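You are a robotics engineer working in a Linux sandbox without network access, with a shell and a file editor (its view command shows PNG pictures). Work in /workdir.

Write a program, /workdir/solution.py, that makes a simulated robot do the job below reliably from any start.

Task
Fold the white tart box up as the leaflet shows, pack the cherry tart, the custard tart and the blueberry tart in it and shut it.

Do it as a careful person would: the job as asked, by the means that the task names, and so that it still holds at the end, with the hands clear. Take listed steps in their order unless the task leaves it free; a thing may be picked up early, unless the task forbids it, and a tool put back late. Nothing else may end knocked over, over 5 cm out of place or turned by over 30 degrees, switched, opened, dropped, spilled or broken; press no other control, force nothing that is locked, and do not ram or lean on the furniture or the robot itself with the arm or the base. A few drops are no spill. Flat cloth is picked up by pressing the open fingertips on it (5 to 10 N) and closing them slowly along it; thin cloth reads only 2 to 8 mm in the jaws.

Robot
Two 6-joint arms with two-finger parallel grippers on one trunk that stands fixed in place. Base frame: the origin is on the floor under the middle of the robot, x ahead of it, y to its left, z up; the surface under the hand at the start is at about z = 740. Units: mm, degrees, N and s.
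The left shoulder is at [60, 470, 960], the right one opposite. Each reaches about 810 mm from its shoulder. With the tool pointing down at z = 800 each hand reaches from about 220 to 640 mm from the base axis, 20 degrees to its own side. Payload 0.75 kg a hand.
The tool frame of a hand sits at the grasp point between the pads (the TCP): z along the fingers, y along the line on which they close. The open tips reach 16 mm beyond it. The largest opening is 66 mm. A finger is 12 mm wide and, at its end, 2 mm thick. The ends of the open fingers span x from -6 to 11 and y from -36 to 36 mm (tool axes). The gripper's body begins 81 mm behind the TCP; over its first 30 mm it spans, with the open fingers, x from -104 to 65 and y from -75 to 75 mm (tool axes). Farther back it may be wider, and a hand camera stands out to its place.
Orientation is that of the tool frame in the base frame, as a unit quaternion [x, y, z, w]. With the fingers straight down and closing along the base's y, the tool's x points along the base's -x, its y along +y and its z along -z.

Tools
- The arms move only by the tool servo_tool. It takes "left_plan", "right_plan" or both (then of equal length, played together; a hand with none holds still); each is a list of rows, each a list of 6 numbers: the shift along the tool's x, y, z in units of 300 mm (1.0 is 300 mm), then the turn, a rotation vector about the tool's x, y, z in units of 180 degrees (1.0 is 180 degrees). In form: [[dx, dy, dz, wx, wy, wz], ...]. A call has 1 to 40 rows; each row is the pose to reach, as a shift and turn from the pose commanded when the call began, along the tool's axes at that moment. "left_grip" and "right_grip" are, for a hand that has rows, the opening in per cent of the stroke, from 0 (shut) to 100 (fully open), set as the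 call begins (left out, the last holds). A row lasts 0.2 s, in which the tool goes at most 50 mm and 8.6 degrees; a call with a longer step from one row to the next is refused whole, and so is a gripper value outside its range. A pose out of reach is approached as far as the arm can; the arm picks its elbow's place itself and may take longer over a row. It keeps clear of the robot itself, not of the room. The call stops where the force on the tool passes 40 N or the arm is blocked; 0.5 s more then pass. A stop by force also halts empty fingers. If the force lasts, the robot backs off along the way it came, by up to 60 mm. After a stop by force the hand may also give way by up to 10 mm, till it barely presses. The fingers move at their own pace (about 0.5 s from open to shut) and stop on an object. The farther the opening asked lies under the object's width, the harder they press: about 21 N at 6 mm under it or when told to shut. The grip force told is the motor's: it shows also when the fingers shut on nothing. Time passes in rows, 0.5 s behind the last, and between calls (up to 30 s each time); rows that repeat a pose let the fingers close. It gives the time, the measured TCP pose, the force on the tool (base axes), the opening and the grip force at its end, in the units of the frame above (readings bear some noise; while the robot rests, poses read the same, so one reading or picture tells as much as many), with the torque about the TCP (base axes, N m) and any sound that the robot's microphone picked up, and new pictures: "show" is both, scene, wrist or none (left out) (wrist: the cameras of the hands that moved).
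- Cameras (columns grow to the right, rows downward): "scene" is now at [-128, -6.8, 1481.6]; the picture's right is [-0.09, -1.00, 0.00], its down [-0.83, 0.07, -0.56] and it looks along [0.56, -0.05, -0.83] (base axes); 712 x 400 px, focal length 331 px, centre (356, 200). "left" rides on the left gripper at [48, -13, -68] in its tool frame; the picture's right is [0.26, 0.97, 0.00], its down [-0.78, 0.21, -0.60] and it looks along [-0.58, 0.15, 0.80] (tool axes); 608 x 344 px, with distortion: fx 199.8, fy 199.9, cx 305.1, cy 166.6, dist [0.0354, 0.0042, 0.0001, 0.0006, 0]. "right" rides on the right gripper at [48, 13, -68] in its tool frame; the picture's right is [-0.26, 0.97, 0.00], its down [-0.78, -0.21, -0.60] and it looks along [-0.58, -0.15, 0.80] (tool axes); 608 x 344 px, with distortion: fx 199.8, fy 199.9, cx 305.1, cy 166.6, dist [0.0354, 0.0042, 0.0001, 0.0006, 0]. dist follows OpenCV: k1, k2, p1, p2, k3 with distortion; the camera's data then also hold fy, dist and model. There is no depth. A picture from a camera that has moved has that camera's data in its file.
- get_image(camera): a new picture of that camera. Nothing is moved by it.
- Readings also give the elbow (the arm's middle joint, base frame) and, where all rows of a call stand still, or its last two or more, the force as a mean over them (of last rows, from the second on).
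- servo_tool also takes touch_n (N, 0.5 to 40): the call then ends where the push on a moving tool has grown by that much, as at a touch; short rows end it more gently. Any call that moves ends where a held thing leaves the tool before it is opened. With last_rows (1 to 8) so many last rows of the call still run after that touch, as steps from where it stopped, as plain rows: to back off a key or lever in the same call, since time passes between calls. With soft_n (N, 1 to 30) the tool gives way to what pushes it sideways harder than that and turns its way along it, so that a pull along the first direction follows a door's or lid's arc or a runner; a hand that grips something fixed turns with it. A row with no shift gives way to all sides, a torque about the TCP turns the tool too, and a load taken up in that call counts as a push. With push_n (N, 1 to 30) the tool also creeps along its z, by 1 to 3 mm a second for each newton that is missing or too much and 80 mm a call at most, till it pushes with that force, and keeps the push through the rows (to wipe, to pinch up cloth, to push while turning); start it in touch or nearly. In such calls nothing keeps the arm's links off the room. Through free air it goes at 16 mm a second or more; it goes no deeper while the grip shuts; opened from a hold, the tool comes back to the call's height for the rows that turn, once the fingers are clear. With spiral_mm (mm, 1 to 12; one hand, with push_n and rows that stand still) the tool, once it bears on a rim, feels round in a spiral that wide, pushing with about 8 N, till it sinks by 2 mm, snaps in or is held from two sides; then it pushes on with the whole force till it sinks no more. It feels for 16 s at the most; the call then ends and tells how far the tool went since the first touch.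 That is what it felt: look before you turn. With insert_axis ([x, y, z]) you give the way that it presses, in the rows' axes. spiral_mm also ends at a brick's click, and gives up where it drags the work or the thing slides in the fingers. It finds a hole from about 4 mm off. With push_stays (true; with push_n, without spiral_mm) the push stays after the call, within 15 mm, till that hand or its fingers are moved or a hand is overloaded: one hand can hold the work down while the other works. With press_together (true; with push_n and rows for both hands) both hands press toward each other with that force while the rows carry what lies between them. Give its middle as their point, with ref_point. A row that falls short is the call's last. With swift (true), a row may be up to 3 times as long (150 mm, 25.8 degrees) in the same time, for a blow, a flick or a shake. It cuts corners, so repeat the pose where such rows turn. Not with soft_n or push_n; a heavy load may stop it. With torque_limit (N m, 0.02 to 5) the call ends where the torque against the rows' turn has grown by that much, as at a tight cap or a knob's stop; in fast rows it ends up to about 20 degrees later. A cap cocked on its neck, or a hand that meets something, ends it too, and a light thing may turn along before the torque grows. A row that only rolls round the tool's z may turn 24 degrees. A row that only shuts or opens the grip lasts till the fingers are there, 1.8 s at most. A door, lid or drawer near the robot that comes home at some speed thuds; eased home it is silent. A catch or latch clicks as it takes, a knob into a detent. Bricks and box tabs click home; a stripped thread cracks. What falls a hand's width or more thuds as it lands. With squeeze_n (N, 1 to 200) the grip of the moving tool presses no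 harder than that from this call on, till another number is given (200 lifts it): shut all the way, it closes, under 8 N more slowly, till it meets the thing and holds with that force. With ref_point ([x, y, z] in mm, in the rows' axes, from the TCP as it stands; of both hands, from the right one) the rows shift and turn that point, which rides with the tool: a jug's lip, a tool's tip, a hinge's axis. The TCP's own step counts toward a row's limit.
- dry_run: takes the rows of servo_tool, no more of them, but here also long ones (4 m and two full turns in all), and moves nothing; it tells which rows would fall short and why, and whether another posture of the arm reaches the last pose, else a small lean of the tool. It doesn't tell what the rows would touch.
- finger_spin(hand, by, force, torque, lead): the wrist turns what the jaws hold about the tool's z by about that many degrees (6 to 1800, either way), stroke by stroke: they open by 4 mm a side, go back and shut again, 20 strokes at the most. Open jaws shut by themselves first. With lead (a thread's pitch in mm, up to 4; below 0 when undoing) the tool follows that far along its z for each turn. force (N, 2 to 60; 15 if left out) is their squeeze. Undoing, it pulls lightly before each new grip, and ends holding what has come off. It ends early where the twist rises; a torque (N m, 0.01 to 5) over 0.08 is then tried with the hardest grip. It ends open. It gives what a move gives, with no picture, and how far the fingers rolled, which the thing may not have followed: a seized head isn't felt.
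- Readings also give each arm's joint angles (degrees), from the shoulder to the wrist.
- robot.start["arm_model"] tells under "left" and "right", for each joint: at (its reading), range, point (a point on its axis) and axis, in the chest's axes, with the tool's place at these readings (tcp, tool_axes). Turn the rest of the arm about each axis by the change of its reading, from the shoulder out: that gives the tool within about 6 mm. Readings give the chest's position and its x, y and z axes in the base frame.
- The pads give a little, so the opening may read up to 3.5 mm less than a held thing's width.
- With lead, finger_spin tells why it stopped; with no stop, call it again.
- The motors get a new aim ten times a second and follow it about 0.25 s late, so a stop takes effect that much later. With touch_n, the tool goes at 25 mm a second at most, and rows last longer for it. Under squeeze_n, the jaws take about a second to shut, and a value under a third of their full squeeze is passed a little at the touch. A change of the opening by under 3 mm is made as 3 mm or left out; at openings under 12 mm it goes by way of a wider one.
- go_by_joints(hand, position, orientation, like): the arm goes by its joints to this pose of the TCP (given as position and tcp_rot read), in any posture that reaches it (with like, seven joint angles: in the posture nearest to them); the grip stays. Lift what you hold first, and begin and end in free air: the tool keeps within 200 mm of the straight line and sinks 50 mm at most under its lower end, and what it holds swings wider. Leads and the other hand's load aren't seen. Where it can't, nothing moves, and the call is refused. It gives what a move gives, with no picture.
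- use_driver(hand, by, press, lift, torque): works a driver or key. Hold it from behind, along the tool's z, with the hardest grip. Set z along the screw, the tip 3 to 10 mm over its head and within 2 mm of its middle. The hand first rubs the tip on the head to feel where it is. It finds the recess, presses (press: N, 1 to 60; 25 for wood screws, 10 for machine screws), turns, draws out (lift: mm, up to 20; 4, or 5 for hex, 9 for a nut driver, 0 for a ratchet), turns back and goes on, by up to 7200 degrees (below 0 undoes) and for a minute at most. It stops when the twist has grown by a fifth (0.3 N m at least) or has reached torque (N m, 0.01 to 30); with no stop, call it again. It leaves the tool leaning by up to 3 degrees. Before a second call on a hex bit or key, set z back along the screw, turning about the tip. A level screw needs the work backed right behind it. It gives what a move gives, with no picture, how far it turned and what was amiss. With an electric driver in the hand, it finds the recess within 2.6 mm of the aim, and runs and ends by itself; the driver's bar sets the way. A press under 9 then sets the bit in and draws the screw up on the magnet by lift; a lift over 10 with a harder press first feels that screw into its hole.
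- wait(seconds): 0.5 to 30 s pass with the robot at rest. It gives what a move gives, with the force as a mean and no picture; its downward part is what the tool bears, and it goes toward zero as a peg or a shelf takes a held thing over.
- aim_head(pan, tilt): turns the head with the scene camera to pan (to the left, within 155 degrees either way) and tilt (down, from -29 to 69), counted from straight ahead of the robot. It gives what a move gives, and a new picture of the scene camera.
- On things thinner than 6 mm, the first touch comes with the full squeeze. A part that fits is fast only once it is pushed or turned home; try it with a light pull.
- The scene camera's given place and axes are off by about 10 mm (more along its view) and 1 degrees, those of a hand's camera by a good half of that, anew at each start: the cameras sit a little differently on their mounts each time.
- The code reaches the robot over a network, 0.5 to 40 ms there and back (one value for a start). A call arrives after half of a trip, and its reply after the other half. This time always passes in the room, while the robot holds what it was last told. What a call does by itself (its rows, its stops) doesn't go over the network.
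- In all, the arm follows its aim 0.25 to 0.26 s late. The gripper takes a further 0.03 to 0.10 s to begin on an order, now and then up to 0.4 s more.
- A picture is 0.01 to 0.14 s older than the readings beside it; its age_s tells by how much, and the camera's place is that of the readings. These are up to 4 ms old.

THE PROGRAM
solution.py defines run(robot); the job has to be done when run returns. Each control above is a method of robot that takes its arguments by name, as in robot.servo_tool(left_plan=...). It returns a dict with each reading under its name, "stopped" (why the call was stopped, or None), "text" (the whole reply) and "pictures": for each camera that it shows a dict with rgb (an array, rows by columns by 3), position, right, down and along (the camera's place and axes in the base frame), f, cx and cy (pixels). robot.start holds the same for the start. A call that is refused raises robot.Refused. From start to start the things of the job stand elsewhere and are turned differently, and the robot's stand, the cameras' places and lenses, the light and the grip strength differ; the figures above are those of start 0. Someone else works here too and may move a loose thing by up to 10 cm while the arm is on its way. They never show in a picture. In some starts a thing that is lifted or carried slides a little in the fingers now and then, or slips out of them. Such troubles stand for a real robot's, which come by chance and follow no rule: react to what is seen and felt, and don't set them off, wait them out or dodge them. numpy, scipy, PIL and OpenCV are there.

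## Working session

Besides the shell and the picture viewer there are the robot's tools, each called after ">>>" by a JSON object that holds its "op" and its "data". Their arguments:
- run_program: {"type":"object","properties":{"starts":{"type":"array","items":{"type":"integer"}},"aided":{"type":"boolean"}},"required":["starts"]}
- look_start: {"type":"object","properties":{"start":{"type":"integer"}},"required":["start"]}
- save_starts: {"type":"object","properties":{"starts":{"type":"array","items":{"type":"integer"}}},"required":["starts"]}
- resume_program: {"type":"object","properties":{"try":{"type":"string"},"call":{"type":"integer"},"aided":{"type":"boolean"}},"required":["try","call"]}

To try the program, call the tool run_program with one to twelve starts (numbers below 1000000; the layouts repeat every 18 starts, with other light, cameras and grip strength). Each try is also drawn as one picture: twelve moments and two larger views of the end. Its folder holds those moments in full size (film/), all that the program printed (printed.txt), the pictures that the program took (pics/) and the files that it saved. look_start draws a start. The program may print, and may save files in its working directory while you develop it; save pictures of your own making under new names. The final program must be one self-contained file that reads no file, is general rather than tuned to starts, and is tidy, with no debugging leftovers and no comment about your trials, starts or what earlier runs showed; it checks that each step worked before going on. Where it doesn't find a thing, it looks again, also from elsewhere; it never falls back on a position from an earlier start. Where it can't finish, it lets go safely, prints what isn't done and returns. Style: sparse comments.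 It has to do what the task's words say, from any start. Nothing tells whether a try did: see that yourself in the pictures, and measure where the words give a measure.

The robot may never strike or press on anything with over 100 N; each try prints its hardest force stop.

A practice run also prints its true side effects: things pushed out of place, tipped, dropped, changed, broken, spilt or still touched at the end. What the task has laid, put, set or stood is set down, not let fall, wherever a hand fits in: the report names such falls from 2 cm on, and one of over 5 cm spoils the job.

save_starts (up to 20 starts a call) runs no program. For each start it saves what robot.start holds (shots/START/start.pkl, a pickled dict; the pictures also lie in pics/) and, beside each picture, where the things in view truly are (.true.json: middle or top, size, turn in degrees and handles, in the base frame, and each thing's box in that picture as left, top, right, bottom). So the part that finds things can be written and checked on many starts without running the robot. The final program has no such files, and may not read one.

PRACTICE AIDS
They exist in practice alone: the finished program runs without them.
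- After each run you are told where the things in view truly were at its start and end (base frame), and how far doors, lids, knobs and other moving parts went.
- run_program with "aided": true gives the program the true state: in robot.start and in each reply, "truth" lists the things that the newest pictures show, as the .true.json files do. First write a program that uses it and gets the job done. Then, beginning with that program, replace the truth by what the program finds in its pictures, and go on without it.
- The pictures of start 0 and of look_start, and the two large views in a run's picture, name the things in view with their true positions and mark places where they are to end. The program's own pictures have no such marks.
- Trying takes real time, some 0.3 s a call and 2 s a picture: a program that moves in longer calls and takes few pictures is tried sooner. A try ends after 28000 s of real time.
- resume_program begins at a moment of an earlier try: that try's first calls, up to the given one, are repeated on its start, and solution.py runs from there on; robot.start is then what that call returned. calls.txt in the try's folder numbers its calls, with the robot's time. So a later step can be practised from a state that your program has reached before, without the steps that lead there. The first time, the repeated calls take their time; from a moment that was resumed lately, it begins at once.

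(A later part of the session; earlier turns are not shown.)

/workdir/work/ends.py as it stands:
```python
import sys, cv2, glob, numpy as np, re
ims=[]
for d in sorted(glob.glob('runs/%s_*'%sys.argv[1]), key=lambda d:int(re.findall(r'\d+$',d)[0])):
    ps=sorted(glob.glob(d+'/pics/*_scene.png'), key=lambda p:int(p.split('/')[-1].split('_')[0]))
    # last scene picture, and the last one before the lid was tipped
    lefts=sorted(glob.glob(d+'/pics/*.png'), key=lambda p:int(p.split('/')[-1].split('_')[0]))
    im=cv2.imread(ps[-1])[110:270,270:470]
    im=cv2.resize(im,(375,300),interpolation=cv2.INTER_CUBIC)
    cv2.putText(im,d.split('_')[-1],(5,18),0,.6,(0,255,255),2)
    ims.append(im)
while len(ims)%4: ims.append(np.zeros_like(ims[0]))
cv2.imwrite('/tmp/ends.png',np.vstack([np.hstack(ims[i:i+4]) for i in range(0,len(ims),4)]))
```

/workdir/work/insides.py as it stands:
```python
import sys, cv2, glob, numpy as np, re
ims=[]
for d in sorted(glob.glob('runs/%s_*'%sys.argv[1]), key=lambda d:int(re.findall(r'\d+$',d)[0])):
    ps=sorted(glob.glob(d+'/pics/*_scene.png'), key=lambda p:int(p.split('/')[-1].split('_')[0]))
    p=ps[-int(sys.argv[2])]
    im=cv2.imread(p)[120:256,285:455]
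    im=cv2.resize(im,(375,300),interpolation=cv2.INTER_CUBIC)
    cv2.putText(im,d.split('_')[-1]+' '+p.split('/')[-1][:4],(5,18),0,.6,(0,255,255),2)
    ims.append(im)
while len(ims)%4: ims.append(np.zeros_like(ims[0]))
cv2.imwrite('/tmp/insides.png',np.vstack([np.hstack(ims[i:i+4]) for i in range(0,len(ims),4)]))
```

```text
truly, parts that move: white tart box left front ear turns from 90 (shut) to 0 (open) degrees: -0 at the start, -66.4 to 149.5 on the way, 89.6 at the end; white tart box left side turns from 90 (shut) to 0 (open) degrees: -0 at the start, -0 to 157.2 on the way, 89.7 at the end; white tart box inner wall turns from 90 (shut) to 0 (open) degrees: -0 at the start, -0 to 109.7 on the way, 99.2 at the end; white tart box front wall turns from 90 (shut) to 0 (open) degrees: -0 at the start, -0.1 to 90.7 on the way, 89.6 at the end; white tart box wall top turns from 90 (shut) to 0 (open) degrees: -0 at the start, -0.4 to 97.6 on the way, 79.9 at the end; white tart box left back ear turns from 90 (shut) to 0 (open) degrees: 0 at the start, -66.4 to 149.8 on the way, 90 at the end; white tart box back wall turns from 90 (shut) to 0 (open) degrees: -0 at the start, -3.3 to 90.5 on the way, 87.8 at the end; white tart box right front ear turns from 90 (shut) to 0 (open) degrees: -0 at the start, -71 to 150.1 on the way, 89.6 at the end
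fold the far side: the left hand was stopped (stopped in row 2 (left hand): the force on the tool passed its limit at 40 N (the readings are from after the stop); the commanded pose is now the measured one)
fold the far side: the left hand was stopped (stopped in row 1 (left hand): the force on the tool passed its limit at 40 N (the readings are from after the stop); the commanded pose is now the measured one)
fold the near side: the left hand was stopped (stopped in row 4 (left hand): the force on the tool passed its limit at 40 N (the readings are from after the stop); the commanded pose is now the measured one)
The box is folded, packed and shut.

start 148: the program ran to its end; ended at 1398 s after 843 calls; force stops 0; side effects: none; picture: runs/089_start148/film.png
truly, at the start (base frame, mm): white tart box middle [437.0, 5.0, 741.0], turned -9.0 degrees; cherry tart middle [396.0, -294.0, 751.0], turned 25.0 degrees; white tart box inside top [437.0, 6.0, 743.0], turned -9.0 degrees; custard tart middle [588.0, -271.0, 751.0], turned 115.0 degrees; blueberry tart middle [295.0, -316.0, 751.0], turned 10.0 degrees; white tart box left side middle [327.0, 21.0, 741.0], turned to -0.0 degrees (shut 90.0, open 0.0); white tart box left front ear middle [310.0, -92.0, 741.0], turned to -0.0 degrees (shut 90.0, open 0.0); white tart box left back ear middle [345.0, 135.0, 741.0], turned to 0.0 degrees (shut 90.0, open 0.0); white tart box front wall middle [419.0, -110.0, 741.0], turned to -0.0 degrees (shut 90.0, open 0.0); white tart box back wall middle [454.0, 119.0, 741.0], turned to -0.0 degrees (shut 90.0, open 0.0); white tart box wall top middle [415.0, -139.0, 741.0], turned to -0.0 degrees (shut 90.0, open 0.0); white tart box inner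 wall middle [410.0, -168.0, 741.0], turned to -0.0 degrees (shut 90.0, open 0.0); white tart box left lid wing middle [372.0, 247.0, 741.0], turned to 0.0 degrees (shut 90.0, open 0.0); white tart box right side middle [546.0, -12.0, 741.0], turned to -0.0 degrees (shut 90.0, open 0.0); white tart box lid middle [471.0, 228.0, 741.0], turned to 0.0 degrees (shut 90.0, open 0.0); white tart box right front ear middle [529.0, -126.0, 741.0], turned to -0.0 degrees (shut 90.0, open 0.0)
truly, at the end (base frame, mm): white tart box wall top middle [444.0, -100.0, 795.0], turned to 81.7 degrees (shut 90.0, open 0.0); white tart box front wall middle [445.0, -103.0, 768.0], turned to 89.5 degrees (shut 90.0, open 0.0); white tart box inner wall middle [444.0, -96.0, 769.0], turned to 97.5 degrees (shut 90.0, open 0.0); white tart box back wall middle [420.0, 74.0, 768.0], turned to 87.8 degrees (shut 90.0, open 0.0)
truly, parts that move: white tart box left side turns from 90 (shut) to 0 (open) degrees: -0 at the start, -0 to 157.1 on the way, 89.8 at the end; white tart box left front ear turns from 90 (shut) to 0 (open) degrees: -0 at the start, -66 to 149.7 on the way, 89.6 at the end; white tart box left back ear turns from 90 (shut) to 0 (open) degrees: 0 at the start, -65.9 to 149.7 on the way, 90 at the end; white tart box front wall turns from 90 (shut) to 0 (open) degrees: -0 at the start, -0.1 to 90.8 on the way, 89.5 at the end; white tart box back wall turns from 90 (shut) to 0 (open) degrees: -0 at the start, -1 to 90.5 on the way, 87.8 at the end; white tart box wall top turns from 90 (shut) to 0 (open) degrees: -0 at the start, -0 to 96.9 on the way, 81.7 at the end; white tart box inner wall turns from 90 (shut) to 0 (open) degrees: -0 at the start, -0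 to 108.7 on the way, 97.5 at the end; white tart box left lid wing turns from 90 (shut) to 0 (open) degrees: 0 at the start, 0 to 155.3 on the way, 90.4 at the end
The box is folded, packed and shut.

start 149: the program ran to its end; ended at 1538 s after 917 calls; force stops 0; side effects: none; picture: runs/089_start149/film.png
truly, at the start (base frame, mm): white tart box middle [316.0, 259.0, 741.0], turned 33.0 degrees; cherry tart middle [455.0, -103.0, 751.0], turned -141.0 degrees; white tart box inside top [315.0, 260.0, 743.0], turned 33.0 degrees; custard tart middle [569.0, 186.0, 751.0], turned -167.0 degrees; blueberry tart middle [546.0, 27.0, 751.0], turned 23.0 degrees; leaflet middle [605.0, 429.0, 873.0], turned -46.0 degrees; white tart box right side middle [408.0, 319.0, 741.0], turned to -0.0 degrees (shut 90.0, open 0.0); white tart box right front ear middle [471.0, 223.0, 741.0], turned to -0.0 degrees (shut 90.0, open 0.0); white tart box right back ear middle [345.0, 415.0, 741.0], turned to 0.0 degrees (shut 90.0, open 0.0); white tart box front wall middle [379.0, 162.0, 741.0], turned to -0.0 degrees (shut 90.0, open 0.0); white tart box wall top middle [395.0, 137.0, 741.0], turned to -0.0 degrees (shut 90.0, open 0.0); white tart box back wall middle [252.0, 356.0, 741.0], turned to -0.0 degrees (shut 90.0, open 0.0); white tart box inner wall middle [412.0, 112.0, 741.0], turned to -0.0 degrees (shut 90.0, open 0.0); white tart box right lid wing middle [274.0, 506.0, 741.0], turned to 0.0 degrees (shut 90.0, open 0.0); white tart box left side middle [223.0, 198.0, 741.0], turned to -0.0 degrees (shut 90.0, open 0.0); white tart box left front ear middle [286.0, 102.0, 741.0], turned to -0.0 degrees (shut 90.0, open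 0.0)
truly, at the end (base frame, mm): white tart box middle [426.0, -4.0, 741.0], turned 14.0 degrees; leaflet middle [605.0, 429.0, 873.0], turned -46.0 degrees; white tart box wall top middle [446.0, -87.0, 795.0], turned to 80.6 degrees (shut 90.0, open 0.0); white tart box back wall middle [404.0, 84.0, 768.0], turned to 87.7 degrees (shut 90.0, open 0.0); white tart box front wall middle [447.0, -90.0, 768.0], turned to 89.5 degrees (shut 90.0, open 0.0); white tart box inner wall middle [445.0, -83.0, 769.0], turned to 98.5 degrees (shut 90.0, open 0.0)
truly, parts that move: white tart box right side turns from 90 (shut) to 0 (open) degrees: -0 at the start, -0 to 158 on the way, 90 at the end; white tart box right front ear turns from 90 (shut) to 0 (open) degrees: -0 at the start, -69 to 149.1 on the way, 89.6 at the end; white tart box right back ear turns from 90 (shut) to 0 (open) degrees: 0 at the start, -68.9 to 149.9 on the way, 90 at the end; white tart box front wall turns from 90 (shut) to 0 (open) degrees: -0 at the start, -0.1 to 90.8 on the way, 89.5 at the end; white tart box wall top turns from 90 (shut) to 0 (open) degrees: -0 at the start, -0 to 97.6 on the way, 80.6 at the end; white tart box back wall turns from 90 (shut) to 0 (open) degrees: -0 at the start, -0.9 to 90.5 on the way, 87.7 at the end; white tart box inner wall turns from 90 (shut) to 0 (open) degrees: -0 at the start, -0.1 to 109.8 on the way, 98.5 at the end; white tart box right lid wing turns from 90 (shut) to 0 (open) degrees: 0 at the start, 0 to 155.5 on the way, 89.9 at the end
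The box is folded, packed and shut.
```

```bash
cd /workdir && OMP_NUM_THREADS=1 python work/ends.py 089 && OMP_NUM_THREADS=1 python work/insides.py 089 4; head -5 runs/089_start138/calls.txt; wc -l runs/089_start138/calls.txt; ls runs/089_start138/pics/*.png | sed 's/.*\///' | sort -n | tr '\n' ' '
```

```text
1 0.8 s go_by_joints
2 1.5 s go_by_joints
3 5.9 s servo_tool
4 7.7 s servo_tool
5 8.7 s aim_head
392 runs/089_start138/calls.txt
000_left.png 000_right.png 000_scene.png 006_scene.png 007_scene.png 010_scene.png 014_left.png 017_left.png 019_left.png 022_left.png 025_left.png 027_left.png 030_left.png 033_left.png 037_scene.png 038_scene.png 041_right.png 044_right.png 046_right.png 049_right.png 051_right.png 054_right.png 056_right.png 059_right.png 063_scene.png 066_scene.png 067_scene.png 068_scene.png 072_scene.png 073_left.png 088_scene.png 089_left.png 092_scene.png 093_left.png 114_scene.png 115_left.png 118_scene.png 119_left.png 140_scene.png 141_left.png 144_scene.png 145_left.png 169_scene.png 170_left.png 173_scene.png 174_left.png 196_scene.png 197_left.png 200_scene.png 203_left.png 205_left.png 208_left.png 210_left.png 212_left.png 215_left.png 218_scene.png 219_scene.png 222_right.png 224_right.png 227_right.png 229_right.png 231_right.png 233_right.png 237_scene.png 240_scene.png 243_scene.png 244_left.png 268_scene.png 269_left.png 272_scene.png 273_left.png 297_scene.png 298_left.png 301_scene.png 302_left.png 327_scene.png 328_left.png 331_scene.png 332_left.png 359_scene.png 362_scene.png 363_left.png 370_scene.png 373_scene.png 374_left.png 381_scene.png 384_scene.png 385_left.png 392_scene.png 395_scene.png 396_left.png 403_scene.png 406_scene.png 407_left.png 415_scene.png 418_scene.png 419_left.png 427_scene.png 
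```

View /tmp/ends.png

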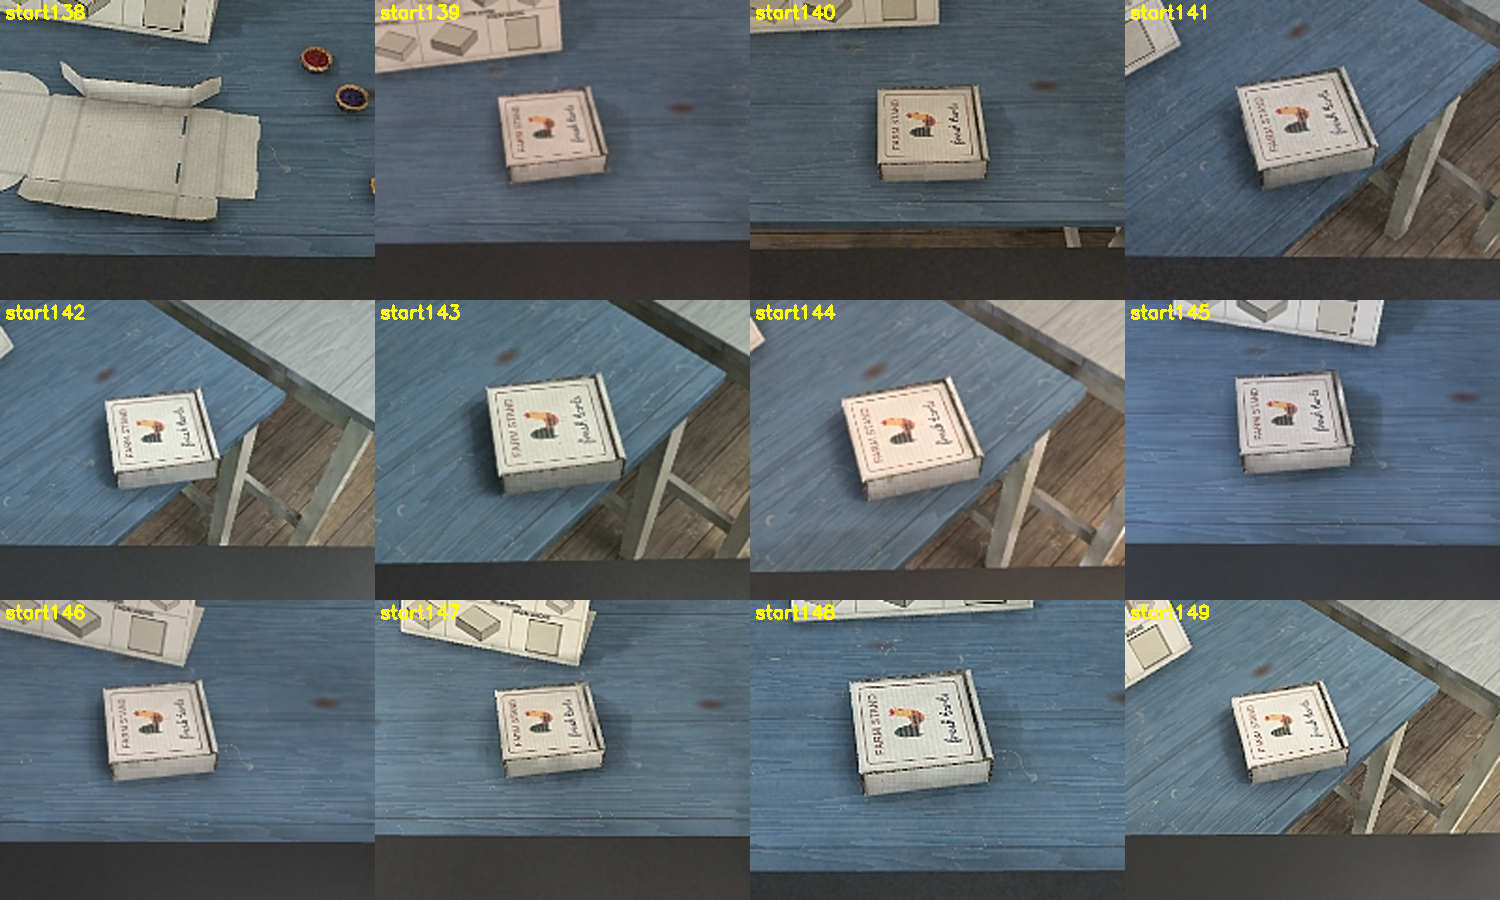

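View /tmp/insides.png

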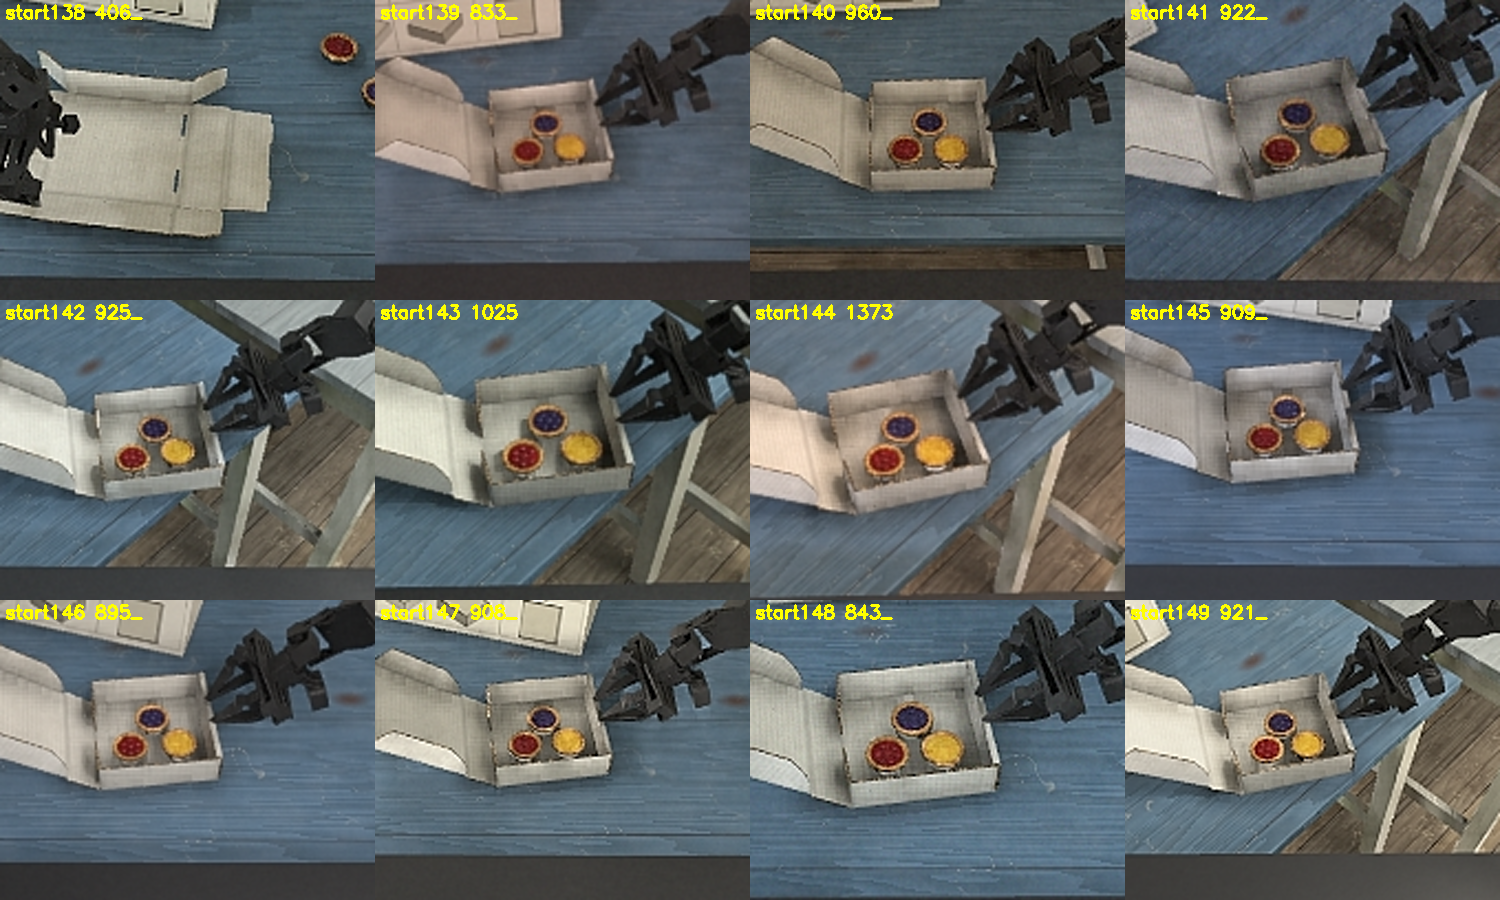

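View /workdir/runs/089_start138/film.png

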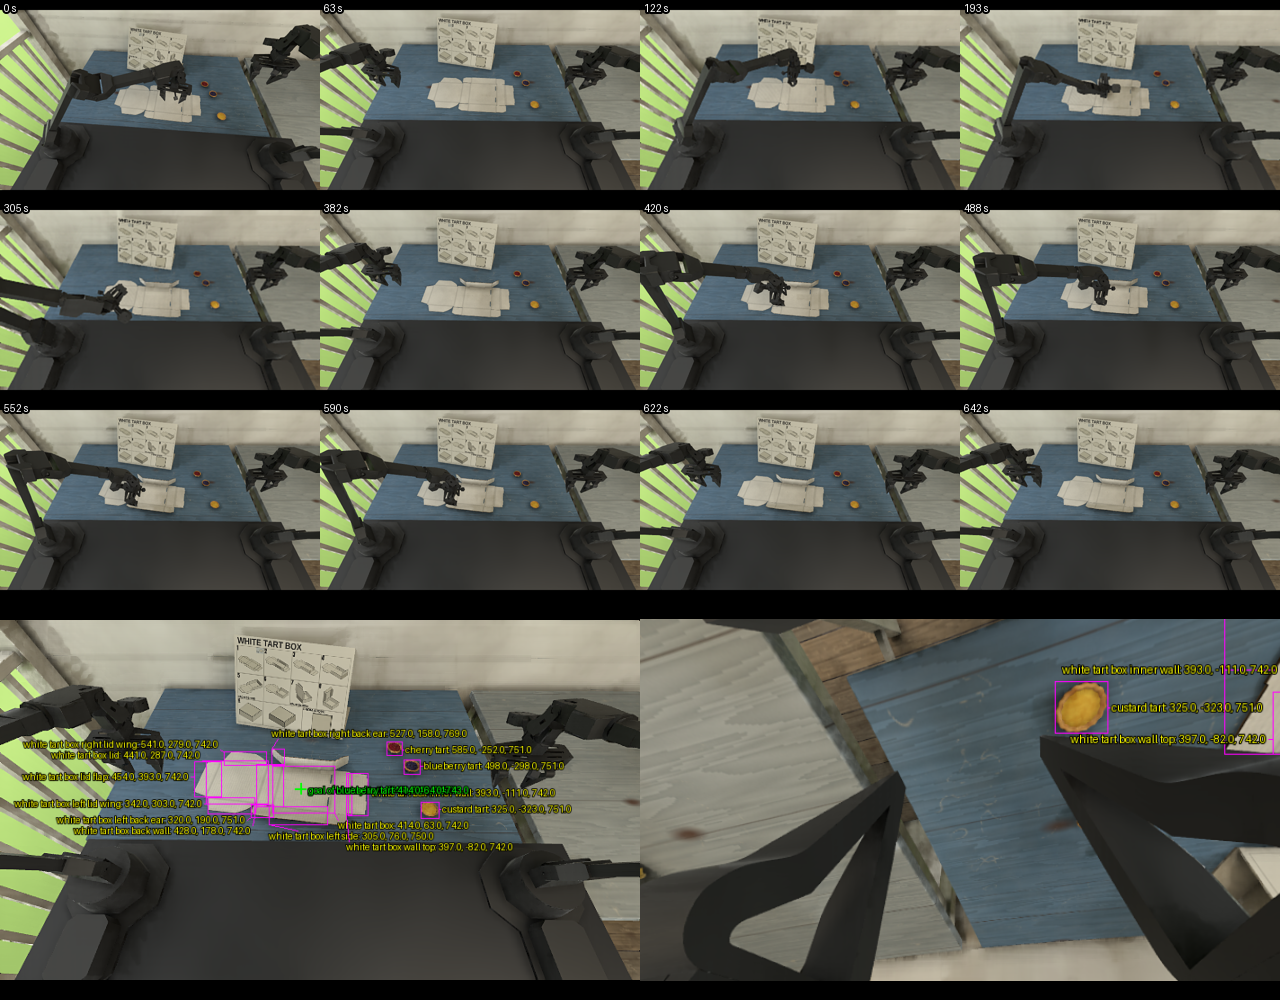

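```bash
cd /workdir && sed -n 215,392p runs/089_start138/calls.txt | cut -c1-110 | awk '{printf "%s | ", $0; if (NR%4==0) print ""}'; echo; cat work/mont.py; cat src/dev.py; cat work/mk.sh; cat work/s_normal.py; cat src/x1.py
```

```text
215 396.0 s servo_tool | 216 397.1 s servo_tool | 217 398.3 s servo_tool | 218 399.6 s servo_tool | 
219 400.6 s servo_tool | 220 401.5 s servo_tool | 221 402.4 s servo_tool | 222 403.4 s servo_tool | 
223 404.3 s servo_tool | 224 405.3 s servo_tool | 225 406.2 s servo_tool | 226 407.6 s servo_tool | 
227 409.0 s servo_tool | 228 412.5 s wait | 229 413.5 s servo_tool | 230 414.4 s servo_tool | 
231 415.4 s servo_tool | 232 416.3 s servo_tool | 233 417.2 s servo_tool | 234 418.6 s servo_tool | 
235 420.1 s servo_tool | 236 420.1 s get_image | 237 420.2 s get_image | 238 422.8 s servo_tool | 
239 423.9 s servo_tool | 240 424.0 s get_image | 241 424.0 s get_image | 242 427.1 s servo_tool | 
243 428.2 s servo_tool | 244 429.4 s servo_tool | 245 430.5 s servo_tool | 246 431.9 s servo_tool | 
247 432.8 s servo_tool | 248 433.7 s servo_tool | 249 434.7 s servo_tool | 250 435.6 s servo_tool | 
251 436.6 s servo_tool | 252 437.5 s servo_tool | 253 438.4 s servo_tool | 254 439.8 s servo_tool | 
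255 440.7 s servo_tool | 256 444.2 s wait | 257 445.2 s servo_tool | 258 446.1 s servo_tool | 
259 447.1 s servo_tool | 260 448.0 s servo_tool | 261 449.0 s servo_tool | 262 450.4 s servo_tool | 
263 451.9 s servo_tool | 264 451.9 s get_image | 265 452.0 s get_image | 266 454.2 s servo_tool | 
267 455.8 s servo_tool | 268 455.8 s get_image | 269 455.9 s get_image | 270 459.0 s servo_tool | 
271 460.1 s servo_tool | 272 461.3 s servo_tool | 273 462.4 s servo_tool | 274 463.7 s servo_tool | 
275 464.7 s servo_tool | 276 465.6 s servo_tool | 277 466.6 s servo_tool | 278 467.5 s servo_tool | 
279 468.4 s servo_tool | 280 469.4 s servo_tool | 281 470.7 s servo_tool | 282 471.7 s servo_tool | 
283 473.4 s servo_tool | 284 475.2 s servo_tool | 285 478.7 s wait | 286 479.6 s servo_tool | 
287 480.6 s servo_tool | 288 481.5 s servo_tool | 289 482.5 s servo_tool | 290 484.8 s servo_tool | 
291 486.2 s servo_tool | 292 487.8 s servo_tool | 293 487.8 s get_image | 294 487.9 s get_image | 
295 490.2 s servo_tool | 296 491.6 s servo_tool | 297 491.6 s get_image | 298 491.7 s get_image | 
299 494.8 s servo_tool | 300 495.9 s servo_tool | 301 497.0 s servo_tool | 302 498.2 s servo_tool | 
303 499.6 s servo_tool | 304 500.5 s servo_tool | 305 501.5 s servo_tool | 306 502.4 s servo_tool | 
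307 503.4 s servo_tool | 308 504.3 s servo_tool | 309 505.6 s servo_tool | 310 506.6 s servo_tool | 
311 508.3 s servo_tool | 312 509.9 s servo_tool | 313 511.8 s servo_tool | 314 512.6 s go_by_joints | 
315 513.3 s go_by_joints | 316 514.1 s servo_tool | 317 517.6 s wait | 318 518.5 s servo_tool | 
319 519.3 s go_by_joints | 320 520.1 s go_by_joints | 321 521.2 s servo_tool | 322 522.9 s servo_tool | 
323 527.3 s servo_tool | 324 527.4 s get_image | 325 529.3 s servo_tool | 326 533.7 s servo_tool | 
327 533.7 s get_image | 328 533.8 s get_image | 329 536.9 s servo_tool | 330 537.6 s go_by_joints | 
331 538.4 s go_by_joints | 332 539.9 s servo_tool | 333 541.1 s servo_tool | 334 545.5 s servo_tool | 
335 545.5 s get_image | 336 547.3 s servo_tool | 337 551.9 s servo_tool | 338 551.9 s get_image | 
339 552.0 s get_image | 340 555.2 s servo_tool | 341 556.0 s go_by_joints | 342 556.7 s go_by_joints | 
343 558.2 s servo_tool | 344 559.7 s servo_tool | 345 564.5 s servo_tool | 346 564.5 s get_image | 
347 566.4 s servo_tool | 348 571.0 s servo_tool | 349 571.0 s get_image | 350 571.1 s get_image | 
351 574.3 s servo_tool | 352 575.1 s go_by_joints | 353 575.8 s go_by_joints | 354 577.4 s servo_tool | 
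355 578.7 s servo_tool | 356 583.3 s servo_tool | 357 583.3 s get_image | 358 585.4 s servo_tool | 
359 590.0 s servo_tool | 360 590.0 s get_image | 361 590.1 s get_image | 362 593.1 s servo_tool | 
363 593.8 s go_by_joints | 364 594.5 s go_by_joints | 365 596.1 s servo_tool | 366 597.6 s servo_tool | 
367 602.2 s servo_tool | 368 602.2 s get_image | 369 604.2 s servo_tool | 370 608.8 s servo_tool | 
371 608.8 s get_image | 372 608.9 s get_image | 373 611.9 s servo_tool | 374 613.0 s servo_tool | 
375 613.7 s go_by_joints | 376 614.5 s go_by_joints | 377 616.0 s servo_tool | 378 617.3 s servo_tool | 
379 621.9 s servo_tool | 380 622.0 s get_image | 381 623.8 s servo_tool | 382 628.4 s servo_tool | 
383 628.4 s get_image | 384 628.5 s get_image | 385 631.6 s servo_tool | 386 632.7 s servo_tool | 
387 633.4 s go_by_joints | 388 634.2 s go_by_joints | 389 635.7 s servo_tool | 390 637.0 s servo_tool | 
391 641.6 s servo_tool | 392 641.7 s get_image | 
import sys, cv2, numpy as np
d, out = sys.argv[1], sys.argv[2]
names = sys.argv[3:]
ims=[]
for n in names:
    im = cv2.imread('runs/%s/pics/%s.png'%(d,n))
    if 'scene' in n:
        im = im[60:340,130:626]
    im = cv2.resize(im,(500,283))
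    cv2.putText(im,n,(5,18),0,.6,(0,255,255),2)
    ims.append(im)
while len(ims)%3: ims.append(np.zeros_like(ims[0]))
cv2.imwrite(out,np.vstack([np.hstack(ims[i:i+3]) for i in range(0,len(ims),3)]))


# ======== development hooks
import pickle, time
np.set_printoptions(precision=1, suppress=True, linewidth=220)
CAL8={'left':[0.92,1.39,-0.8,-3.39,0.55,-0.51, 0,-0.07,-0.03,0.22,0.05,0.32, -2.41,0.33,0.6,-0.31,0.16,0.21],
      'right':[-1.31,1.1,-1.33,2.53,1.46,-1.46, 0,-0.06,0.19,-0.44,0.33,0.22, -3.43,4.5,3.38,0.02,-0.72,-0.36]}
TRUE={'front':'front wall','top':'wall top','inner':'inner wall','back':'back wall','lid':'lid','flap':'lid flap'}
for n_,t_ in (('near','left'),('far','right')):
    TRUE.update({n_+' side':t_+' side',n_+' wing':t_+' lid wing',n_+' front ear':t_+' front ear',n_+' back ear':t_+' back ear'})
def short(n): return ''.join(w[0] for w in n.split()) if ' ' in n else n[:3]
def true_box(things,box):
    th={t['name']:t for t in things}; src=[];dst=[]
    for n,t in TRUE.items():
        t=th.get('white tart box '+t)
        if t: box.angle[n]=t['now']
    if box.angle['top']>60 and box.angle['front']==0: box.angle['front']=90.
    b0=box.base; box.base=np.eye(4); F=box.frames(); box.base=b0
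    for n in ('front','back','near side','far side','top','inner','lid','flap'):
        t=th.get('white tart box '+TRUE[n])
        if t and PANELS[n][0]=='base':
            src.append(tf(F[n],PANELS[n][1][:3,3])[:2]); dst.append(t['pivot'][:2])
    if 'white tart box' in th: src.append([0,0]); dst.append(th['white tart box']['centre'][:2])
    if len(src)>1:
        s=np.array(src,float)@[1,1j]; d=np.array(dst,float)@[1,1j]; a=np.angle(((d-d.mean())*np.conj(s-s.mean())).sum()); c=d.mean()-s.mean()*np.exp(1j*a)
        box.base=flat_pose(c.real,c.imag,deg(a))
    return th
def say(box): return '(%.1f %.1f %.1f) '%(*box.base[:2,3],yaw_of(box.base))+' '.join('%s=%.0f'%(short(n),a) for n,a in box.angle.items() if abs(a)>.6)
class Spy:
    """wraps the robot: logs all replies"""
    def __init__(s,robot): s.r=robot; s.start=robot.start; s.log=[dict(robot.start)]; s.Refused=robot.Refused; s.job=None
    def __getattr__(s,name):
        def call(**kw):
            r=getattr(s.r,name)(**kw); e=dict(r); e['call']=name; s.log.append(e)
            if s.job: e['cal']={h:a.cal.copy() for h,a in s.job.arm.items()}; e['goal']={h:a.goal for h,a in s.job.arm.items()}
            n=[l[:170] for l in r.get('text','').split('\n') if not l.startswith(('stops so','clock','left_','right_','chest','head','left joints','right joints','scene','left cam','right cam'))]
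            if n and name!='get_image' or r.get('stopped') or r.get('sound'): print('  NOTE',len(s.log)-1,*[l.split('; the comm')[0].split('(the read')[0] for l in n])
            return r
        return call
    def save(s): pickle.dump(s.log,open('log.pkl','wb'))
# mk.sh [try call]...
cd /workdir; cat src/a_base.py src/b_box.py src/c_see.py src/d_plan.py src/e_job.py src/dev.py src/x1.py src/s.py > solution.py
python3 - "$@" >> solution.py <<'P'
import pickle,base64,sys,numpy as np
a=sys.argv[1:]
def sig(r): return [float(x) for x in (r['left_position']+r['right_position'] if 'left_position' in r else list(list(r['pictures'].values())[0]['rgb'][::7,::7].mean((0,1)))*2)]
for t,c in zip(a[::2],a[1::2]):
    c,m=(c.split(':')*2)[:2]
    L=pickle.load(open('runs/%s/log.pkl'%t,'rb')); M=pickle.load(open('runs/%s/marks.pkl'%t,'rb')); off=M.get('off',0)
    print('STATES.append((%r,%s,%r,%r))'%(base64.b64encode(M[int(m)]),c,sig(L[int(c)-off]),t))
P
python3 -m py_compile solution.py
def script(s): s.do()

import base64, zlib
STATE=None; STATES=[]
class Dev(Job):
    mend=False; depth=0
    def n(s): return len(s.robot.log)-1
    def truth(s,things=None):
        b=Box(s.box.base,s.last if hasattr(s,'last') else ()); th=true_box(things or s.robot.get_image(camera='scene')['truth'],b); s.last=dict(b.angle); return b,th
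    def sight(s,name):
        n=len(s.calibration.sights); super().sight(name); s.robot.log[-1]['tag']='sight'
        if len(s.calibration.sights)==n: print('  sight rejected',name,s.n())
    def view(s,name,slack=None):
        v=super().view(name,slack); e=s.robot.log[-1]; e['camera']=v.camera
        if s.box: e['box']=(s.box.base,dict(s.box.angle))
        if name=='scene': s.scene_i=s.n()
        return v
    def follow(s,start,views,guesses):
        r=super().follow(start,views,guesses); s.share=r[0]; s.robot.log[s.scene_i]['guesses']=[[dict(x) for x in g] for g in guesses]; return r
    def look(s,*g):
        v=super().look(*g); e=s.robot.log[s.scene_i]; e['tag']='look'; e['views']=len(v)
        if not e.get('truth'):
            if g: print('#',s.scene_i,say(s.box))
            return v
        b,th=s.truth(e['truth']); D=inv(b.base)@s.box.base; d=np.r_[s.box.base[:2,3]-b.base[:2,3],yaw_of(D)]; e['true']=(b.base,dict(b.angle))
        bad={n:s.box.angle[n] for n in CREASES if abs(s.box.angle[n]-b.angle[n])>4 and 'white tart box '+TRUE[n] in th}
        jump=not hasattr(s,'d0') or abs(d-s.d0).max()>1.5; s.d0=d
        if g or bad or jump or s.share<.55: print('#',s.scene_i,'(%.0f %.0f %.0f)'%(*b.base[:2,3],yaw_of(b.base)),*['%s=%.0f'%(short(n),b.angle[n]) for n in CREASES if any(n in x[0] for x in g)],'err',d,'sh%.2f'%s.share,*['SAW %s=%.0f/%.0f'%(short(n),a,b.angle[n]) for n,a in bad.items()])
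        if s.mend: s.box.angle.update({n:b.angle[n] for n,a in bad.items() if abs(a-b.angle[n])>8})
        return v
    def peek(s,tag):
        if not s.robot.start.get('truth'): return
        b,th=s.truth(); s.robot.log[-1]['tag']=tag; D=inv(s.box.base)@b.base; R=b.base[:3,:3].T
        print('   ',s.n(),tag,'d(%.0f %.0f %.1f)'%(*D[:2,3],yaw_of(D)),*['%s=%.0f'%(short(n),a) for n,a in b.angle.items() if abs(a-s.box.angle[n])>1.5],*['%s F%s m%s w%.0f/%.0f'%(h[0],(R@a.force).round(),(R@s.miss(h)).round(),a.width,a.grip_force) for h,a in s.arm.items() if not s.parked(h)])
    def find_tarts(s):
        super().find_tarts(); e=s.robot.log[s.scene_i]
        if e.get('truth'):
            T={t['name']:t for t in e['truth']}; d={k[:2]:(c-T[k+' tart']['centre'][:2]).round() for k,c in s.tarts.items() if k+' tart' in T}
            if max(norm(x) for x in d.values())>5: print('  tarts off',s.n(),d)
    def carry(s,kind,hand,pick,put):
        print('  carry',s.n(),kind,hand,tf(pick,PAD)[:2].round(),'->',tf(put,PAD)[:2].round(),'slants',[round(deg(np.arccos(-T[2,2]))) for T in (pick,put)]); super().carry(kind,hand,pick,put)
    def set_down(s,hand,T,above=24):
        if not 40<s.arm[hand].width<48: print('    w',s.arm[hand].width)
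        super().set_down(hand,T,above)
    def slide(s,r): print('  slide',s.n(),'to (%.0f %.0f %.0f)'%(*r[-1][:2,3],yaw_of(r[-1]))); super().slide(r)
    def drag(s,r): print('  drag',s.n(),'to (%.0f %.0f %.0f)'%(*r[-1][:2,3],yaw_of(r[-1]))); super().drag(r)
    def survey(s,n):
        if STATE and (s.box.angle['near side']>3 or len(s.calibration.places)>2): return
        print('  survey',s.n(),say(s.box)); super().survey(n)
    def get_bearings(s):
        if not STATE: super().get_bearings()
    def bring(s,*a):
        if not (STATE and not s.depth): super().bring(*a)
    def see_to(s,what,done,*a,**k):
        if done(): return
        s.mark(what); s.depth+=1
        try: super().see_to(what,done,*a,**k)
        finally: s.depth-=1
    def pack_tarts(s): s.mark('pack'); super().pack_tarts()
    def tuck_flap(s,t): s.peek('tipped'); super().tuck_flap(t); s.peek('tucked')
    def mark(s,what):
        n=s.n()+(STATE[1] if STATE else 0); print('==',n,what,'t%.0f'%(time.time()-s.t0))
        c=s.calibration
        s.marks[n]=zlib.compress(pickle.dumps(dict(arm={h:dict(a.__dict__) for h,a in s.arm.items()},cal=(c.head,c.mounts,c.places,c.sights),box=(s.box.base,dict(s.box.angle)),
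            room=(s.room.outline,np.float16(s.room.edge),np.float16(s.room.obstacle)),tarts=dict(s.tarts),more=dict(axes=dict(s.axes),unsure=set(s.unsure),clicks=s.clicks),lean=s.room.lean)))
    def restore(s,blob):
        d=pickle.loads(zlib.decompress(base64.b64decode(blob))); c=s.calibration
        for h in SIGN: s.arm[h].__dict__.update(d['arm'][h])
        c.head,c.mounts,c.places,c.sights=d['cal']; s.box=Box(*d['box']); s.tarts=d['tarts']; s.last=dict(s.box.angle)
        s.room.outline=d['room'][0]; s.room.edge,s.room.obstacle=map(np.float32,d['room'][1:]); s.room.lean=d.get('lean',np.array([.3,0,0]))
        s.__dict__.update(d.get('more',dict(axes={k:UP for k in TARTS},unsure=set(),clicks=2)))
def run(robot):
    global STATE
    r=Spy(robot); st=r.start
    if STATES:
        sg=list(st['left_position'])+list(st['right_position']) if 'left_position' in st else list(list(st['pictures'].values())[0]['rgb'][::7,::7].mean((0,1)))*2
        STATE=min(STATES,key=lambda x:norm(np.subtract(x[2],sg))); print('state',STATE[3],STATE[1])
    if STATE: Calibration.__init__=lambda s,arms,start: setattr(s,'arms',arms)
    if 'left_position' not in r.start: Arm.read0,Arm.read=Arm.read,lambda s,x: s.read0(x) if 'left_position' in x else None
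    j=Dev(r); r.job=j; j.t0=time.time(); j.marks={'off':STATE[1] if STATE else 0}
    if STATE: j.restore(STATE[0])
    try: script(j)
    except Failed as e: print('FAILED',e)
    finally: r.save(); pickle.dump(j.marks,open('marks.pkl','wb')); print('calls',j.n(),'real',round(time.time()-j.t0))
```

```bash
cd /workdir && OMP_NUM_THREADS=1 python work/mont.py 089_start138 /tmp/m.png 244_left 269_left 273_left 298_left 302_left 328_left 332_left 363_left 374_left && python -c "
import cv2;print(cv2.imread('/tmp/m.png').shape)"
```

```text
(849, 1500, 3)
```

View /tmp/m.png

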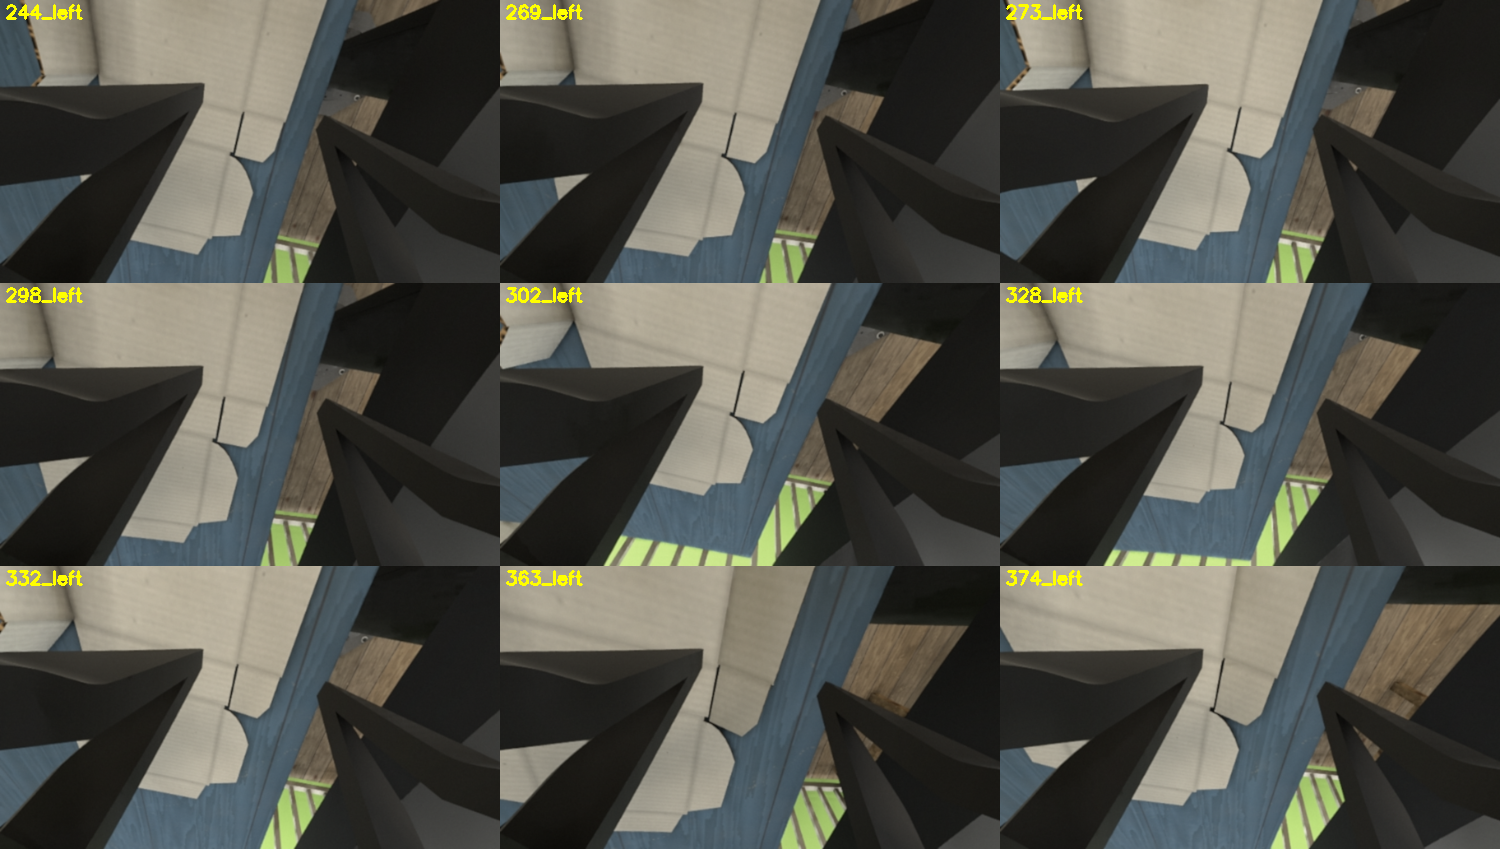

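```bash
cd /workdir && ls runs/089_start144/pics/*.png | sed 's/.*\///' | sort -n | tr '\n' ' ' | sed 's/\.png//g' | cut -c1-3500; echo; cat work/track.py; OMP_NUM_THREADS=1 python work/track.py 089_start144 2>&1 | head -40
```

```text
000_left 000_right 000_scene 006_scene 007_scene 010_scene 013_left 016_left 019_left 021_left 024_left 027_left 029_left 032_left 036_scene 037_scene 040_right 042_right 044_right 047_right 049_right 051_right 054_right 056_right 060_scene 063_scene 064_scene 067_scene 068_left 092_scene 093_left 096_scene 097_left 119_scene 122_left 128_left 141_left 145_scene 148_scene 149_left 170_scene 171_left 175_scene 180_right 185_right 198_right 202_scene 205_right 210_right 223_right 226_scene 229_right 232_right 235_right 238_right 244_right 247_right 250_right 255_right 260_scene 263_right 268_right 271_right 274_right 280_right 283_right 286_right 292_right 296_scene 299_right 304_right 309_right 313_right 318_right 321_right 324_right 329_right 333_scene 336_right 341_right 344_right 347_right 352_right 356_right 359_right 364_right 368_scene 371_right 375_right 378_right 381_right 386_right 391_right 395_right 400_right 404_scene 407_right 412_right 415_right 418_right 423_right 426_right 429_right 435_right 439_scene 442_right 447_right 450_right 453_right 458_right 461_right 464_right 470_right 474_scene 475_scene 476_scene 479_right 484_right 488_right 492_right 498_right 501_right 504_right 509_right 513_scene 516_right 521_right 524_right 527_right 532_right 536_right 539_right 544_right 548_scene 551_right 556_right 559_right 562_right 567_right 570_right 573_right 579_right 583_scene 586_right 588_right 591_right 594_right 599_right 602_right 605_right 610_right 615_scene 618_right 623_right 626_right 629_right 634_right 638_right 642_right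 648_right 653_scene 660_right 663_scene 666_scene 667_left 675_scene 676_left 679_scene 682_left 684_left 686_left 688_left 690_left 692_left 695_scene 696_scene 699_right 701_right 703_right 705_right 707_right 709_right 712_scene 715_scene 718_scene 719_left 744_scene 745_left 748_scene 749_left 776_scene 777_left 780_scene 781_left 800_scene 801_left 807_scene 808_right 828_scene 829_right 833_scene 836_scene 837_left 849_scene 850_left 853_scene 854_left 862_scene 863_right 871_scene 872_right 875_scene 876_right 886_scene 887_right 895_scene 896_left 904_scene 905_right 952_scene 953_right 961_scene 962_right 972_scene 975_scene 976_right 984_scene 985_left 996_scene 997_left 1000_scene 1001_left 1010_scene 1011_left 1020_scene 1021_left 1043_scene 1044_left 1047_scene 1048_left 1070_scene 1071_left 1074_scene 1075_left 1095_scene 1096_left 1099_scene 1102_scene 1103_left 1112_scene 1113_left 1116_scene 1117_left 1141_scene 1142_left 1145_scene 1146_left 1165_scene 1166_left 1169_scene 1170_left 1195_scene 1196_left 1199_scene 1200_left 1219_scene 1220_left 1223_scene 1226_scene 1227_left 1239_scene 1240_left 1245_scene 1246_right 1252_scene 1253_left 1264_scene 1265_left 1268_scene 1269_left 1280_scene 1281_left 1288_scene 1291_right 1296_right 1301_scene 1309_right 1312_scene 1313_scene 1316_right 1321_right 1327_scene 1335_right 1338_scene 1339_scene 1342_right 1347_right 1352_scene 1360_right 1363_scene 1364_scene 1367_scene 1368_right 1373_scene 1374_left 1381_scene 1382_left 1383_right 1394_scene 1395_left 1396_right 1408_scene 

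exec(open('work/hd.py').read())
import os
d=sys.argv[1]; last={}
for f in sorted(glob.glob('runs/%s/pics/*_scene.png'%d),key=lambda f:int(os.path.basename(f).split('_')[0]))[3::int(sys.argv[2]) if len(sys.argv)>2 else 1]:
    p=json.load(open(f[:-3]+'json')); p['rgb']=cv2.imread(f)[:,:,::-1]; v=View(p,told_pose(p),(1,1)); now={}
    for c,t,col in find_tarts(v,Grid((500,0),400,2.5),lambda s:True):
        if upright(t) and c>.3: now.setdefault(kind_of(col),t[:2,3].round())
    ch={k[:2]:x for k,x in now.items() if k not in last or norm(x-last[k])>15}; last.update(now)
    if ch: print(os.path.basename(f),ch)
010_scene.png {'cu': array([501., -48.]), 'ch': array([334.,  45.]), 'bl': array([589.,  58.])}
145_scene.png {'bl': array([501.,  65.])}
202_scene.png {'cu': array([ 572., -168.])}
226_scene.png {'ch': array([ 512., -242.])}
663_scene.png {'bl': array([ 606., -118.])}
1312_scene.png {'ch': array([389.,  30.])}
1338_scene.png {'cu': array([405., -39.])}
1363_scene.png {'bl': array([445.,   9.])}
1394_scene.png {'cu': array([450.,  24.])}
```

```bash
cd /workdir && OMP_NUM_THREADS=1 python work/mont.py 089_start144 /tmp/m.png 226_scene 229_right 232_right 235_right 238_right 244_right 247_right 250_right 255_right 263_right 648_right 660_right
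```

```text
(no output)
```

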